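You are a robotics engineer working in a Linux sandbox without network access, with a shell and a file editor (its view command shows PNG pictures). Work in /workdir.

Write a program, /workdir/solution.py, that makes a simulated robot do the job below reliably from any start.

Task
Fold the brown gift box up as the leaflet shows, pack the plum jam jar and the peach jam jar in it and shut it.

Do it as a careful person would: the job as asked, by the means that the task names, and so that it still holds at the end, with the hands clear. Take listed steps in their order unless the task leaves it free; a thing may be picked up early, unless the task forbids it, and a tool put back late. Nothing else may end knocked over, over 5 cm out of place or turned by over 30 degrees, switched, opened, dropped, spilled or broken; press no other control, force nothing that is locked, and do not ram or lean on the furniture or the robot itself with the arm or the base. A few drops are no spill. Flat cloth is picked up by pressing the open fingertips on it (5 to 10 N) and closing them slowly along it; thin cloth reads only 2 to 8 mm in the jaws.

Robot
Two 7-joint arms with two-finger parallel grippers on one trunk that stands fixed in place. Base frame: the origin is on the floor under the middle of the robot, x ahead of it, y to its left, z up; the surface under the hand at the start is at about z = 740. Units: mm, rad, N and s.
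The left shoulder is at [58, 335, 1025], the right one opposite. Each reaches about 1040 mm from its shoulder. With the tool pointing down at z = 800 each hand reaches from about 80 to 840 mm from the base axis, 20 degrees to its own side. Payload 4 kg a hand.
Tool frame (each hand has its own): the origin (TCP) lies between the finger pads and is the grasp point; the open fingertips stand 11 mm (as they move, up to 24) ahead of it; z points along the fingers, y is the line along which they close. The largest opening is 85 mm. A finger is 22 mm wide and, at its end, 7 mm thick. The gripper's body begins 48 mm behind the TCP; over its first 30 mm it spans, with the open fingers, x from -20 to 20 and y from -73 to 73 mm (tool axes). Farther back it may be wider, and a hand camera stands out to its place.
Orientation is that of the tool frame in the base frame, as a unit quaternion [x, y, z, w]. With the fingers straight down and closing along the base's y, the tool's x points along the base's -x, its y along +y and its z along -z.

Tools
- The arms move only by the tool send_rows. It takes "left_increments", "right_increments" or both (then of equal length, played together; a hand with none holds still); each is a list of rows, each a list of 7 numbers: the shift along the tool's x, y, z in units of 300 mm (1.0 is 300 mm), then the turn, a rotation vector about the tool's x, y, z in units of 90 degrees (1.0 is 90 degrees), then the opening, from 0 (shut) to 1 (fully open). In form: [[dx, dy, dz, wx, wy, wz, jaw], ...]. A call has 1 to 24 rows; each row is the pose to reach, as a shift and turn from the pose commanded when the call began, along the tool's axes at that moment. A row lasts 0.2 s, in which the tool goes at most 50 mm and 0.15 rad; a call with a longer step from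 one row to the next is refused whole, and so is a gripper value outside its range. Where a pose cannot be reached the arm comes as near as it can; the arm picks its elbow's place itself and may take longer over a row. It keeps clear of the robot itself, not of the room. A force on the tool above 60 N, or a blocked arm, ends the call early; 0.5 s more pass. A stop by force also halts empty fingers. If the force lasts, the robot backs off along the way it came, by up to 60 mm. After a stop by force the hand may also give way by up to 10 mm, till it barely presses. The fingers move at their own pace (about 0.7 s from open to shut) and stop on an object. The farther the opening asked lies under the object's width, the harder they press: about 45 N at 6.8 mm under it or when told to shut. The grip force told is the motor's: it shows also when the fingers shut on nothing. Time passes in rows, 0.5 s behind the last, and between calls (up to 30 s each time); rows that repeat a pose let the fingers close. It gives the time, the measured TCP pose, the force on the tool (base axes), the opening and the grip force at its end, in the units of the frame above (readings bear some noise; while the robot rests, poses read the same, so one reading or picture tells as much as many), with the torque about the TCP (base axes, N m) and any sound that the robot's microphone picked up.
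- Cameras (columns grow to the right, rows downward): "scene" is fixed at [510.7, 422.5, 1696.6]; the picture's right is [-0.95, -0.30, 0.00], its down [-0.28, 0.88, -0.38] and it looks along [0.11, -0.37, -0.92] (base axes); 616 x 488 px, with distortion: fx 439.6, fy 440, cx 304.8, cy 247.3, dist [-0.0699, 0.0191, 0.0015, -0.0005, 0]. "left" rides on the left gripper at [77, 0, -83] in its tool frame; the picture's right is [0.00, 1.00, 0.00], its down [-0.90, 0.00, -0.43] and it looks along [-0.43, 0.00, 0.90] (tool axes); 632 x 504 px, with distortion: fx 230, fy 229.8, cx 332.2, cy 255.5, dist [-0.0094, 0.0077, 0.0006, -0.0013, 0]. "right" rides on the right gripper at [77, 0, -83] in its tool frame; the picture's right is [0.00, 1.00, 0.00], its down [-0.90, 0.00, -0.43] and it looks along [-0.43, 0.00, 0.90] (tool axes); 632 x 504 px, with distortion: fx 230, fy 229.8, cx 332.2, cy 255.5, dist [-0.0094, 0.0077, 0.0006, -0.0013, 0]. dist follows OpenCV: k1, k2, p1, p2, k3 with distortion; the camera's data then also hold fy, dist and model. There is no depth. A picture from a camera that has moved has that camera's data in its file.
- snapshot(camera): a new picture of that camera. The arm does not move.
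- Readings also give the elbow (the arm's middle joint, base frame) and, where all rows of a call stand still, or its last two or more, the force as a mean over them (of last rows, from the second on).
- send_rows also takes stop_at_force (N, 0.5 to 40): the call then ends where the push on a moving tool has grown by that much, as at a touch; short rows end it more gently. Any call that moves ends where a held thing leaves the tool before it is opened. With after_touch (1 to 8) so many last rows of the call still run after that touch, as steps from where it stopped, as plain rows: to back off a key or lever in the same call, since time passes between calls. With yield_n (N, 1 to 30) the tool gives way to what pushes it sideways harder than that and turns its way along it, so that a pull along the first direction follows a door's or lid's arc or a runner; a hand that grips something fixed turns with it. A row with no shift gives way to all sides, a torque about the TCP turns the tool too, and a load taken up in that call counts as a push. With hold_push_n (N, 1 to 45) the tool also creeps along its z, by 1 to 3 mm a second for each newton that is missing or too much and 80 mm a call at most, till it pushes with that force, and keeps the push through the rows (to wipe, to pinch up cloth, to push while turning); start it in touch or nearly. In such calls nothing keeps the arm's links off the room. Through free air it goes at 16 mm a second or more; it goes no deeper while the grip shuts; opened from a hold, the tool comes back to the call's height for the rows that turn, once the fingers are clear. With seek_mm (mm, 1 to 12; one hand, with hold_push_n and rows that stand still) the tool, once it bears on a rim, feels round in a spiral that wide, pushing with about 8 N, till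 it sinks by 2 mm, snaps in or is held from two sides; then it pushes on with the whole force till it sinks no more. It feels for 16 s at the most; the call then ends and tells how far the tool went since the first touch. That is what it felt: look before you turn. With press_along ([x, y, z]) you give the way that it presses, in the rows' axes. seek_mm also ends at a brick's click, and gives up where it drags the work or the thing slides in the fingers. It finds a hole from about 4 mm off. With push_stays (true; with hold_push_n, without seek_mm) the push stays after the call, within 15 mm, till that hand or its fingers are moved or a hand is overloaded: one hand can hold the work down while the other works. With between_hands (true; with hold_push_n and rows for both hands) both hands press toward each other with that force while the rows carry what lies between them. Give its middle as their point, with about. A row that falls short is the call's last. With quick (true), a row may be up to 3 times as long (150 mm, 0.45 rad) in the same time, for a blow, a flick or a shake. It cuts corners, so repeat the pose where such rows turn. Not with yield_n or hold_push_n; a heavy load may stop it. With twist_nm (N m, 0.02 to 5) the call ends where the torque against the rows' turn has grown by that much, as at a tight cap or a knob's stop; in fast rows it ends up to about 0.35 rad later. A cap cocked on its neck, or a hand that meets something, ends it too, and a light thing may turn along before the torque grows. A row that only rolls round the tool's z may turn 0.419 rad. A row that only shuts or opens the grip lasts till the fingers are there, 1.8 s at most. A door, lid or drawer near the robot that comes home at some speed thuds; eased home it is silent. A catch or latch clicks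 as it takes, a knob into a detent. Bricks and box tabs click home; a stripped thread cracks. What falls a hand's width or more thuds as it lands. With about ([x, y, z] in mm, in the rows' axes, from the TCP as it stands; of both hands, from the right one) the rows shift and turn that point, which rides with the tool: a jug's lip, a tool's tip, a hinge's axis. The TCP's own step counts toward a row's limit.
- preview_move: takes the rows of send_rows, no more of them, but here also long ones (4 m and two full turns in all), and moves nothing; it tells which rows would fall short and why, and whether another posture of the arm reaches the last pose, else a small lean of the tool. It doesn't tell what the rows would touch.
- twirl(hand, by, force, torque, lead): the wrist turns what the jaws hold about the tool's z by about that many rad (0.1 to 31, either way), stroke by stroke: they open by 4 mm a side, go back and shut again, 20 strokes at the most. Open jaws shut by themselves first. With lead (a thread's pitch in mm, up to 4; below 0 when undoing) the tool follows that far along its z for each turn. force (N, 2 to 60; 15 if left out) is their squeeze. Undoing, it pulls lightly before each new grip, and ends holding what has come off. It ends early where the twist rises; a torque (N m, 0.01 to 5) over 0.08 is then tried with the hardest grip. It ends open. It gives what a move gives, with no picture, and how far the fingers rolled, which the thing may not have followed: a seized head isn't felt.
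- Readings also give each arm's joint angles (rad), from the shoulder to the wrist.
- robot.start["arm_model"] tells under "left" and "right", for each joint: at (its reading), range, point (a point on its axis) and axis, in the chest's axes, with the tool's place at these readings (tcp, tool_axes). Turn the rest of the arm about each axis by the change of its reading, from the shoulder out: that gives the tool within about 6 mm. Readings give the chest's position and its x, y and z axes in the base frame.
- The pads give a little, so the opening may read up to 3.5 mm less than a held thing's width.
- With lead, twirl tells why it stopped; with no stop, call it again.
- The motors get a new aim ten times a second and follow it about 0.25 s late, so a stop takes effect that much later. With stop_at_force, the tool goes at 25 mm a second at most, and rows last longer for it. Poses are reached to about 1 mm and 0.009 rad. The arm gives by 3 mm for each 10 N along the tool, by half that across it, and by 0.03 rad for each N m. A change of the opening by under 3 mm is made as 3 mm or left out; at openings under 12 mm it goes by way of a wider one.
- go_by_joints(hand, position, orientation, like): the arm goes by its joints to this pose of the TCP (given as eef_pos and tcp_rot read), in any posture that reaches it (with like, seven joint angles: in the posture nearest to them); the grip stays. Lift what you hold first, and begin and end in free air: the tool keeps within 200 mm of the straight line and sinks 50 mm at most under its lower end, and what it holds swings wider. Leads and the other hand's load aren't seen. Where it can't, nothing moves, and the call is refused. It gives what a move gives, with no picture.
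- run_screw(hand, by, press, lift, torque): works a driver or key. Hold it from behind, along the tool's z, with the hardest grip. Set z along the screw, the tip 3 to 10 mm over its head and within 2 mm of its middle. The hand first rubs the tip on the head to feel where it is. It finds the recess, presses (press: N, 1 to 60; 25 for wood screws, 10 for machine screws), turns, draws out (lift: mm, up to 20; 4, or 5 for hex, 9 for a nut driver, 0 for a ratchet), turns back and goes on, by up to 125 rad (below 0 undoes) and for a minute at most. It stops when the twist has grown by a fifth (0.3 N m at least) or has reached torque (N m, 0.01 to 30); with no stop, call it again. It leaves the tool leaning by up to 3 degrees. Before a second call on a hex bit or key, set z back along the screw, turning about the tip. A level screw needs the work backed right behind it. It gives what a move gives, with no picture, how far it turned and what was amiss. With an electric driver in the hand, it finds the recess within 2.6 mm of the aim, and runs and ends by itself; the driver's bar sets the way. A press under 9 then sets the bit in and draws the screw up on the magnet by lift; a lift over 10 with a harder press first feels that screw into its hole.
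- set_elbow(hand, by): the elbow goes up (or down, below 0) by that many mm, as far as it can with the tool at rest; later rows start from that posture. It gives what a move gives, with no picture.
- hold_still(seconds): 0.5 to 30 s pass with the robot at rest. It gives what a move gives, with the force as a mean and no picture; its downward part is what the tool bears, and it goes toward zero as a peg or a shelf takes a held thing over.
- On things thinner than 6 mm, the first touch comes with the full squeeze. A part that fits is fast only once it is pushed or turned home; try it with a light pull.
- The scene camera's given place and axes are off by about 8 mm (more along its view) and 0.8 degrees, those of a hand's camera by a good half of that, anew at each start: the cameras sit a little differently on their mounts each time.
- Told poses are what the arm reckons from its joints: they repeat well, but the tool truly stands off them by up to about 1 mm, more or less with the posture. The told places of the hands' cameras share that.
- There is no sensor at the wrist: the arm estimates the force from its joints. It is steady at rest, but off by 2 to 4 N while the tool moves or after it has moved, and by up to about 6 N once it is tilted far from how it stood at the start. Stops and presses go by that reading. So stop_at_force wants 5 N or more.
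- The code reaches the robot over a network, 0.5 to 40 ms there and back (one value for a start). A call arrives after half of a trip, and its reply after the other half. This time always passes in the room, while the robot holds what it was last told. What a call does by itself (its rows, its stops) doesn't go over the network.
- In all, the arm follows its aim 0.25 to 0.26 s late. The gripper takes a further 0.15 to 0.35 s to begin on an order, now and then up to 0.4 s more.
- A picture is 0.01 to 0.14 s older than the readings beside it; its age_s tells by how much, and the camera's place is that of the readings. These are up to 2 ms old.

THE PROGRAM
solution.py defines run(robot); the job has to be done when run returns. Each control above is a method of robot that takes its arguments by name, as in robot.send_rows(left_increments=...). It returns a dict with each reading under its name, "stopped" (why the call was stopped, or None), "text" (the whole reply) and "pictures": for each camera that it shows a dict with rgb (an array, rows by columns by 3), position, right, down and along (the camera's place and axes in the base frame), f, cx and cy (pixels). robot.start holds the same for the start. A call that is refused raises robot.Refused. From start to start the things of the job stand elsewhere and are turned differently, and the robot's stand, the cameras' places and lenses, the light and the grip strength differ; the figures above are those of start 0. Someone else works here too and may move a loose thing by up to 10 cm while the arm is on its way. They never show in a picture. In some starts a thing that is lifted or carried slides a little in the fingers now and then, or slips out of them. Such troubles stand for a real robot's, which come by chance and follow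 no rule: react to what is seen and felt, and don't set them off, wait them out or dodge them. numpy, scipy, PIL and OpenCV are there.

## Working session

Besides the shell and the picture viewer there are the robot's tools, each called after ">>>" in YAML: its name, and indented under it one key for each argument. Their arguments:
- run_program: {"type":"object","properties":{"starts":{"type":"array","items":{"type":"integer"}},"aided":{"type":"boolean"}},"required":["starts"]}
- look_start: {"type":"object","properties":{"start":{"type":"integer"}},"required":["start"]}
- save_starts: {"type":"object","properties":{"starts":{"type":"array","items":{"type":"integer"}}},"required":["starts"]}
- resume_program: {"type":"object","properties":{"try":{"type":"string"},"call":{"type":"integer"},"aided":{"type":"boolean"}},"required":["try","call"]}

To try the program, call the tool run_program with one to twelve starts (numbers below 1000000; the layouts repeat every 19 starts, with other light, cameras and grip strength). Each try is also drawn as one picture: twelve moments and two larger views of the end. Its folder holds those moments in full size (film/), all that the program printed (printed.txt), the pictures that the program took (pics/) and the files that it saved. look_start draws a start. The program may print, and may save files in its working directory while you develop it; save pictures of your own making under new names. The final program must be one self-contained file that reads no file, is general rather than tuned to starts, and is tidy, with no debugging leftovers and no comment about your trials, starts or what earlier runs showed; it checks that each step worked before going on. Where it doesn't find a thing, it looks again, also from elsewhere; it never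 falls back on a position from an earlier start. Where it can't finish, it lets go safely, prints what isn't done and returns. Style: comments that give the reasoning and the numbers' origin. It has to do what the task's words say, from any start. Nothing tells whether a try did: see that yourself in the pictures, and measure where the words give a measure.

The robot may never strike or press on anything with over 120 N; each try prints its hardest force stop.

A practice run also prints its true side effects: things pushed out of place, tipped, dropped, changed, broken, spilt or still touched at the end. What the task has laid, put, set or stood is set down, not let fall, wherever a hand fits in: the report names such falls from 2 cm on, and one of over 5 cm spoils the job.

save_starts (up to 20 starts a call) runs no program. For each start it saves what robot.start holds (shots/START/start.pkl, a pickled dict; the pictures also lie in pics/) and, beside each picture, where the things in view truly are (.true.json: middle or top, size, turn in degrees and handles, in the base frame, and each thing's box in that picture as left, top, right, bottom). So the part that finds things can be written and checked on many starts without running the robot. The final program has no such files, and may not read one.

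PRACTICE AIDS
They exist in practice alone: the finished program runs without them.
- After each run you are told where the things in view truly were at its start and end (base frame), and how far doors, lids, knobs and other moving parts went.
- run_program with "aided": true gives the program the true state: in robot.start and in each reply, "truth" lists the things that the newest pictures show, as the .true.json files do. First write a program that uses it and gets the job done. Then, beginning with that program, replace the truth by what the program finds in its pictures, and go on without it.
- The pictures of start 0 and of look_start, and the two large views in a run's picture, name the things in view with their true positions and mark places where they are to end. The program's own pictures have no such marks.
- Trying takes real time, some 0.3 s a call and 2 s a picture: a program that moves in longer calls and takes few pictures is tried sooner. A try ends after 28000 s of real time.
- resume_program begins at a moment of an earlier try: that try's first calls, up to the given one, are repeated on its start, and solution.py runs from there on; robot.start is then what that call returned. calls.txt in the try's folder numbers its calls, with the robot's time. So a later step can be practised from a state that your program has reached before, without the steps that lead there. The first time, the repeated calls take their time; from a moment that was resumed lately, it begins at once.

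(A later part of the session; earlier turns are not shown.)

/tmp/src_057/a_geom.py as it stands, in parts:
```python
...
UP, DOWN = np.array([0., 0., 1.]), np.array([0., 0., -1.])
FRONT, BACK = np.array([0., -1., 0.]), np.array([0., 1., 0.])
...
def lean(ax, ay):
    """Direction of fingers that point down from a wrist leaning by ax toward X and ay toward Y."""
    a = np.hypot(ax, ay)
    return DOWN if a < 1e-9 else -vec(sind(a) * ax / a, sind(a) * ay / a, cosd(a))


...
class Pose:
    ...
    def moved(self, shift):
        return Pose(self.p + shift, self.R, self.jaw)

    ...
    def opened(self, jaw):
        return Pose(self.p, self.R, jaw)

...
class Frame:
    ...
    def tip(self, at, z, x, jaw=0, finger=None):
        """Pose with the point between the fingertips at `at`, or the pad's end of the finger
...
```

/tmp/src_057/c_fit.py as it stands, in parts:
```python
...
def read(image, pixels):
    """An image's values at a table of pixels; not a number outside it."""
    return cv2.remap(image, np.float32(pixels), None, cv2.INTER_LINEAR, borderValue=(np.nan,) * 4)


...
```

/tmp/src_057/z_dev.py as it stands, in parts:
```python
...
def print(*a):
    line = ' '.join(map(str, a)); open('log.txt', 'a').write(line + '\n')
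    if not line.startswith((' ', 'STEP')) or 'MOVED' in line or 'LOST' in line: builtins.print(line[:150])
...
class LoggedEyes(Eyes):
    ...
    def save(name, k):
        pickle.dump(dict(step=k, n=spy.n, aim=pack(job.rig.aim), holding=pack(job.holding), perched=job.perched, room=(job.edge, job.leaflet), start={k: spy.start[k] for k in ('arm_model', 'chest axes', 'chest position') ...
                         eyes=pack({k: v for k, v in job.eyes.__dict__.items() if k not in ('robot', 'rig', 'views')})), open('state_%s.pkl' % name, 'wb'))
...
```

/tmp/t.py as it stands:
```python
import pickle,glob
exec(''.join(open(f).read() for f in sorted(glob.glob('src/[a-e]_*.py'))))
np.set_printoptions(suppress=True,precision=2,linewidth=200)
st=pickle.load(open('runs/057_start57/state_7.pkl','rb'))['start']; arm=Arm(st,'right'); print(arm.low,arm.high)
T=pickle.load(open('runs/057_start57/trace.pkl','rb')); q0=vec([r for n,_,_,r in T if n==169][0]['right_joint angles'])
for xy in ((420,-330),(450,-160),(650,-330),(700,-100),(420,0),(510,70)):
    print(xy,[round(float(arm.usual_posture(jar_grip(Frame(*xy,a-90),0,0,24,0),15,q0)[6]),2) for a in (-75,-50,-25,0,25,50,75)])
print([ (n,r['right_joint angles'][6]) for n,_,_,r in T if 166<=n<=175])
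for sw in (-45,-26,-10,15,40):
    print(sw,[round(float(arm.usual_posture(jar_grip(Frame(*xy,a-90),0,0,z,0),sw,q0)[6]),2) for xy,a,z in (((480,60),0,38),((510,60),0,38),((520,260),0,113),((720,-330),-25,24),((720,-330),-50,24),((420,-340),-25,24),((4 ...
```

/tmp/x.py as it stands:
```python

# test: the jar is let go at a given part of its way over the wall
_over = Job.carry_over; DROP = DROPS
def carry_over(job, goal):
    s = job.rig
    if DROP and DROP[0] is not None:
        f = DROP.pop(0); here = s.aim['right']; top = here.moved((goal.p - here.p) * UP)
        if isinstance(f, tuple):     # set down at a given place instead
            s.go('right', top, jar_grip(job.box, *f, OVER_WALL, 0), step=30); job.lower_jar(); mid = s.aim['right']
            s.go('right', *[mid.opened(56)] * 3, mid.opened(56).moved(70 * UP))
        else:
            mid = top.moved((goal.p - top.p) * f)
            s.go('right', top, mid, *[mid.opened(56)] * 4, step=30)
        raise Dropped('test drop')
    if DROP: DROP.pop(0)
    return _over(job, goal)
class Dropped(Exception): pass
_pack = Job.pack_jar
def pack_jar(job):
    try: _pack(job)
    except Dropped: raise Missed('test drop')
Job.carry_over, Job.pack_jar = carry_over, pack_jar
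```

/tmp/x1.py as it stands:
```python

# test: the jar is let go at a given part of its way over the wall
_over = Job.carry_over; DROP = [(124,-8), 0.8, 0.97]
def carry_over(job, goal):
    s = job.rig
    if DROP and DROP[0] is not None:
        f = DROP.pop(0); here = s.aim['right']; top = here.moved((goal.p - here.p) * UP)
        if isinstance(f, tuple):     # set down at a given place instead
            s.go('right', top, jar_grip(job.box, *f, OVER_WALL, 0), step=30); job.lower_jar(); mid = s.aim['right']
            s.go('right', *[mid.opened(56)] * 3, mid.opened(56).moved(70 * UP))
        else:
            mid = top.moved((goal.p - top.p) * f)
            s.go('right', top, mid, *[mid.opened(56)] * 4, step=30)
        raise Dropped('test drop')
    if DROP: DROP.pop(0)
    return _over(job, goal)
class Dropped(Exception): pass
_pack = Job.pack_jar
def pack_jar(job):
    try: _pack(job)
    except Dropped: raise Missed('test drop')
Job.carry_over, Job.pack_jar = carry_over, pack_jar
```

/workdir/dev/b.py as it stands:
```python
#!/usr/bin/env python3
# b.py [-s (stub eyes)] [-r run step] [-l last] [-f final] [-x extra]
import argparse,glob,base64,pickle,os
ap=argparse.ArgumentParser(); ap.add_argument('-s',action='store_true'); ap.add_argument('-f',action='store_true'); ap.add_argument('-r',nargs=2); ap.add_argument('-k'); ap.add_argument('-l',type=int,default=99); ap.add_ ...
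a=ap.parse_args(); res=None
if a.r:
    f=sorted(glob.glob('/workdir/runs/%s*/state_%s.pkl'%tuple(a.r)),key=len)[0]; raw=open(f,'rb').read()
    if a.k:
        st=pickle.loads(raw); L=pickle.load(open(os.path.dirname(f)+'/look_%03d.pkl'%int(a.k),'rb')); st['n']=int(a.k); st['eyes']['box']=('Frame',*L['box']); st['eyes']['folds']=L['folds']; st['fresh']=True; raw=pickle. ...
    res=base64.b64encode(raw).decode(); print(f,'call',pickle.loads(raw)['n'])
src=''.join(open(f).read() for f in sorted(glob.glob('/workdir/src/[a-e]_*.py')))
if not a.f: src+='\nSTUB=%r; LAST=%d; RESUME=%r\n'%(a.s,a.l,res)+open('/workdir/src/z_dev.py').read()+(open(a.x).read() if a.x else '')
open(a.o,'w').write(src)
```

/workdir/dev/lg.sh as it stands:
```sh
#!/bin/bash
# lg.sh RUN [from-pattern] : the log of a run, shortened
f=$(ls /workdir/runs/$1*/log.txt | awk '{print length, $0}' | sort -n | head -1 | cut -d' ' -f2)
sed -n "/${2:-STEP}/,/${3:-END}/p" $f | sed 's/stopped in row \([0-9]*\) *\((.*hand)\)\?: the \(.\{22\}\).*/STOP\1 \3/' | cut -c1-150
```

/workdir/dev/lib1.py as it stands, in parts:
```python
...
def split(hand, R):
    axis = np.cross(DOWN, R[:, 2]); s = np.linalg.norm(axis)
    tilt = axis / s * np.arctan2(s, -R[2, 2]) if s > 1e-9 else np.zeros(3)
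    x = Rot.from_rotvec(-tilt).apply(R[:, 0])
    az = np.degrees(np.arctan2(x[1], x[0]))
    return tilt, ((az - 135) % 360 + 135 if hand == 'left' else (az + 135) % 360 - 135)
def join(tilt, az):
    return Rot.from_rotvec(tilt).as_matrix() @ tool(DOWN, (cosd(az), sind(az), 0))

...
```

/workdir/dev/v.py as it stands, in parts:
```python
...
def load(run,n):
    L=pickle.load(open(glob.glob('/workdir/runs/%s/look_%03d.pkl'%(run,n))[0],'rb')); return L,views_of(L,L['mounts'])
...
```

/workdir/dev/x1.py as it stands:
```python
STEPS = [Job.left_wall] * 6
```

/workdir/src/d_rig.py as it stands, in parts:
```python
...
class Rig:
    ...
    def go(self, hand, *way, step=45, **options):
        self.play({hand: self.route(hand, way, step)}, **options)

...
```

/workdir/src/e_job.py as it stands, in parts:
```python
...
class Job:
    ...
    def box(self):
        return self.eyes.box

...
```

```bash
cd /workdir && python3 - <<'E'
import pickle,glob,numpy as np
from PIL import Image
fs=sorted(glob.glob('runs/064_start55/pics/*right.png'))
W=Image.new('RGB',(3*474,378))
for k,f in enumerate([fs[3],fs[4],fs[11]]): W.paste(Image.open(f).resize((474,378)),(k*474,0))
W.save('view/a.png')
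P=pickle.load(open('runs/064_start55/look_185.pkl','rb'))
print([t for s in P['shots'] for t in s['truth'] if t['name']=='plum jam jar'])
E
```

```text
[{'name': 'plum jam jar', 'centre': [494.0, -106.0, 764.0], 'size': [48.0, 48.0, 46.0], 'yaw': -9.0, 'tilt': 90, 'foot_top_z': [733.0, 795.0]}, {'name': 'plum jam jar', 'centre': [494.0, -106.0, 764.0], 'size': [48.0, 48.0, 46.0], 'yaw': -9.0, 'tilt': 90, 'foot_top_z': [733.0, 795.0]}]
```

View /workdir/view/a.png

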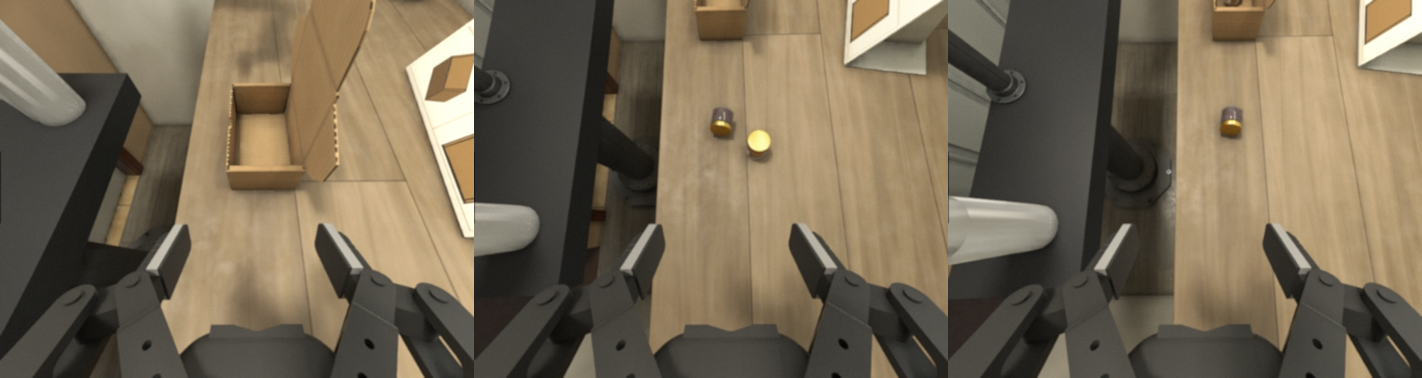

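```bash
cd /workdir && python3 - <<'E'
s=open('/tmp/x.py').read().replace('DROPS','[(140,-8), None, 0.97]').replace("""mid.opened(56).moved(70 * UP))
""","""mid.opened(56).moved(70 * UP))
            P = lambda x, z: job.box.tip((x, -8, z), lean(20, -10), FRONT)
            s.go('right', P(200, 100), P(200, 100), P(200, 12), step=20); s.go('right', P(147, 12), step=6); s.go('right', P(170, 14), P(175, 100), step=20)
""")
open('/tmp/x1.py','w').write(s)
E
python3 dev/b.py -r 057_start55 7 -l 8 -x /tmp/x1.py
```

```text
/workdir/runs/057_start55/state_7.pkl call 166
```

>>> resume_program:
  try: "057_start55"
  call: 166
  aided: true

```text
start 55: the program ran to its end; ended at 603 s after 90 calls; force stops 0; side effects: peach jam was dropped, not set down; peach jam jar was let fall 8 cm into its place; picture: runs/065_start55/film.png
truly, at the start (base frame, mm): brown gift box middle [518.0, 139.0, 741.0], turned -60.0 degrees; plum jam jar middle [510.0, -91.0, 763.0], turned -80.0 degrees; brown gift box inside top [522.0, 141.0, 743.0], turned -60.0 degrees; peach jam jar middle [569.0, -162.0, 763.0], turned -95.0 degrees; brown gift box left outer wall middle [456.0, 247.0, 741.0], turned to -0.0 degrees (shut 90.0, open 0.0); brown gift box left wall top middle [439.0, 277.0, 741.0], turned to 0.0 degrees (shut 90.0, open 0.0); brown gift box left back ear middle [535.0, 280.0, 741.0], turned to 0.0 degrees (shut 90.0, open 0.0); brown gift box left inner wall middle [422.0, 307.0, 741.0], turned to 0.0 degrees (shut 90.0, open 0.0); brown gift box right front ear middle [502.0, -2.0, 741.0], turned to -0.0 degrees (shut 90.0, open 0.0); brown gift box left front ear middle [389.0, 196.0, 741.0], turned to -0.0 degrees (shut 90.0,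 open 0.0); brown gift box right inner wall middle [615.0, -29.0, 741.0], turned to 0.0 degrees (shut 90.0, open 0.0); brown gift box right wall top middle [598.0, 1.0, 741.0], turned to 0.0 degrees (shut 90.0, open 0.0); brown gift box back wall middle [593.0, 182.0, 741.0], turned to -0.0 degrees (shut 90.0, open 0.0); brown gift box left lid wing middle [613.0, 315.0, 741.0], turned to 0.0 degrees (shut 90.0, open 0.0); brown gift box right outer wall middle [581.0, 31.0, 741.0], turned to -0.0 degrees (shut 90.0, open 0.0); brown gift box front wall middle [445.0, 96.0, 741.0], turned to 0.0 degrees (shut 90.0, open 0.0)
truly, at the end (base frame, mm): brown gift box middle [495.0, 227.0, 741.0], turned -90.0 degrees; plum jam jar middle [491.0, 259.0, 766.0], turned 10.0 degrees; brown gift box inside top [499.0, 227.0, 743.0], turned -90.0 degrees; peach jam jar middle [489.0, 191.0, 766.0], turned -55.0 degrees; brown gift box right lid wing middle [549.0, 121.0, 857.0], turned to 0.0 degrees (shut 90.0, open 0.0); brown gift box left lid wing middle [550.0, 332.0, 857.0], turned to 0.0 degrees (shut 90.0, open 0.0); brown gift box left wall top middle [495.0, 317.0, 805.0], turned to 80.8 degrees (shut 90.0, open 0.0); brown gift box right wall top middle [494.0, 137.0, 805.0], turned to 82.1 degrees (shut 90.0, open 0.0); brown gift box left outer wall middle [495.0, 320.0, 773.0], turned to 89.6 degrees (shut 90.0, open 0.0); brown gift box right outer wall middle [494.0, 133.0, 773.0], turned to 89.6 degrees (shut 90.0, open 0.0); brown gift box left front ear middle [464.0, 317.0, 772.0], turned to 89.5 degrees (shut 90.0, open 0.0); brown gift box right front ear middle [464.0, 137.0, 772.0], turned to 89.5 degrees (shut 90.0, open 0.0); brown gift box left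 inner wall middle [495.0, 313.0, 775.0], turned to 98.5 degrees (shut 90.0, open 0.0); brown gift box right inner wall middle [494.0, 140.0, 774.0], turned to 97.2 degrees (shut 90.0, open 0.0); brown gift box right back ear middle [525.0, 137.0, 772.0], turned to 89.5 degrees (shut 90.0, open 0.0); brown gift box left back ear middle [525.0, 317.0, 772.0], turned to 89.5 degrees (shut 90.0, open 0.0)
truly, parts that move: brown gift box left outer wall turns from 90 (shut) to 0 (open) degrees: -0 at the start, -0 to 89.6 on the way, 89.6 at the end; brown gift box left wall top turns from 90 (shut) to 0 (open) degrees: 0 at the start, 0 to 80.8 on the way, 80.8 at the end; brown gift box left back ear turns from 90 (shut) to 0 (open) degrees: 0 at the start, 0 to 89.5 on the way, 89.5 at the end; brown gift box left inner wall turns from 90 (shut) to 0 (open) degrees: 0 at the start, 0 to 98.5 on the way, 98.5 at the end; brown gift box right front ear turns from 90 (shut) to 0 (open) degrees: -0 at the start, -0 to 89.5 on the way, 89.5 at the end; brown gift box left front ear turns from 90 (shut) to 0 (open) degrees: -0 at the start, -0 to 89.5 on the way, 89.5 at the end; brown gift box right inner wall turns from 90 (shut) to 0 (open) degrees: 0 at the start, 0 to 97.3 on the way, 97.2 at the end; brown gift box right wall top turns from 90 (shut) to 0 (open) degrees: 0 at the start, 0 to 82.1 on the way, 82.1 at the end
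pack the jars: test drop
pack the jars: test drop
The jars are packed and the box is shut.
END 602.6 clicks 0 [256]
```

```bash
cd /workdir && bash dev/lg.sh 065 | head -40 | cut -c1-110
```

```text
STEP 7 pack [166] t=434
  lids[171] [509 -91] [ 567 -162] / [510 -91 763] [ 569 -162  763]
  lids[175] [509 -90] [ 564 -158] / [510 -91 763] [ 569 -162  763]
  look[180] (493 224 -90) err(1.2 -1.1 0.2) sh92
   NOTE[182] STOP20 force on the tool chan
pack the jars: test drop
  look[190] (493 225 -90) err(1.1 -1.2 0.1) sh94
  lids[190] [ 566 -142] [487 108] / [488 108 763] [ 569 -162  763]
  look[201] (493 225 -90) err(1.0 -1.2 0.1) sh95
  lids[201] [486  55] [ 566 -143] / [487  49 763] [ 569 -162  763]
  lids[203] [486  46] [ 567 -163] / [487  49 763] [ 569 -162  763]
  lids[207] [486  50] / [487  49 763] [ 569 -162  763]
  look[212] (493 225 -90) err(1.5 -1.2 0.3) sh94
   NOTE[214] STOP20 force on the tool chan
  look[219] (493 225 -90) err(0.8 -1.1 0.2) sh95
  lids[219] [490 256] / [491 258 766] [ 569 -162  763]
  lids[224] [ 567 -163] / [491 258 766] [ 569 -162  763]
  lids[228] [ 568 -162] / [491 258 766] [ 569 -162  763]
  look[233] (493 225 -90) err(1.4 -1.1 0.2) sh95
   NOTE[234] heard: thud
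pack the jars: test drop
  look[239] (493 225 -90) err(1.1 -1.0 0.3) sh95
  lids[239] [490 257] [492 192] / [491 258 766] [492 193 766]
  lids[240] [492 194] [490 259] / [491 258 766] [492 193 766]
  lids[247] [493 193] [492 257] / [491 258 766] [492 193 766]
   NOTE[252] STOP5 force on the tool chan
  look[256] (493 226 -90) err(1.3 -1.2 0.2) sh95
  lids[256] [490 258] [488 189] / [491 259 766] [489 191 766]
The jars are packed and the box is shut.
END 602.6 clicks 0 [256]
```

```bash
cd /workdir && cp /tmp/t.py /tmp/t_old.py && cat > dev/jar.py <<'E'
# touch-down heights of the jars (48 = no slide)
import pickle, numpy as np, glob,re,sys
for d in sorted(x for a in sys.argv[1:] for x in glob.glob('/workdir/runs/%s*'%a)):
    try: T=pickle.load(open(d+'/trace.pkl','rb')); L=open(d+'/log.txt').read()
    except Exception: continue
    m=re.search(r'STEP 7 \w+ \[(\d+)\]',L); m2=re.search(r'STEP 8 \w+ \[(\d+)\]',L)
    if not m or not m2: continue
    S=[x for x in T if int(m[1])<=x[0]<=int(m2[1])]; out=[]
    for (n,name,t,r),(n2,_,t2,r2) in zip(S,S[1:]):
        if 42<r['right_opening']<52 and not 42<r2['right_opening']<52: out.append('z%.1f g%.0f'%(r['right_eef_pos'][2]-740,r['right_grip_force']))
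    print(d.split('/')[-1],' | '.join(out),[l for l in L.splitlines() if 'lids[' in l][-1])
E
python3 dev/b.py
```

```text
(no output)
```

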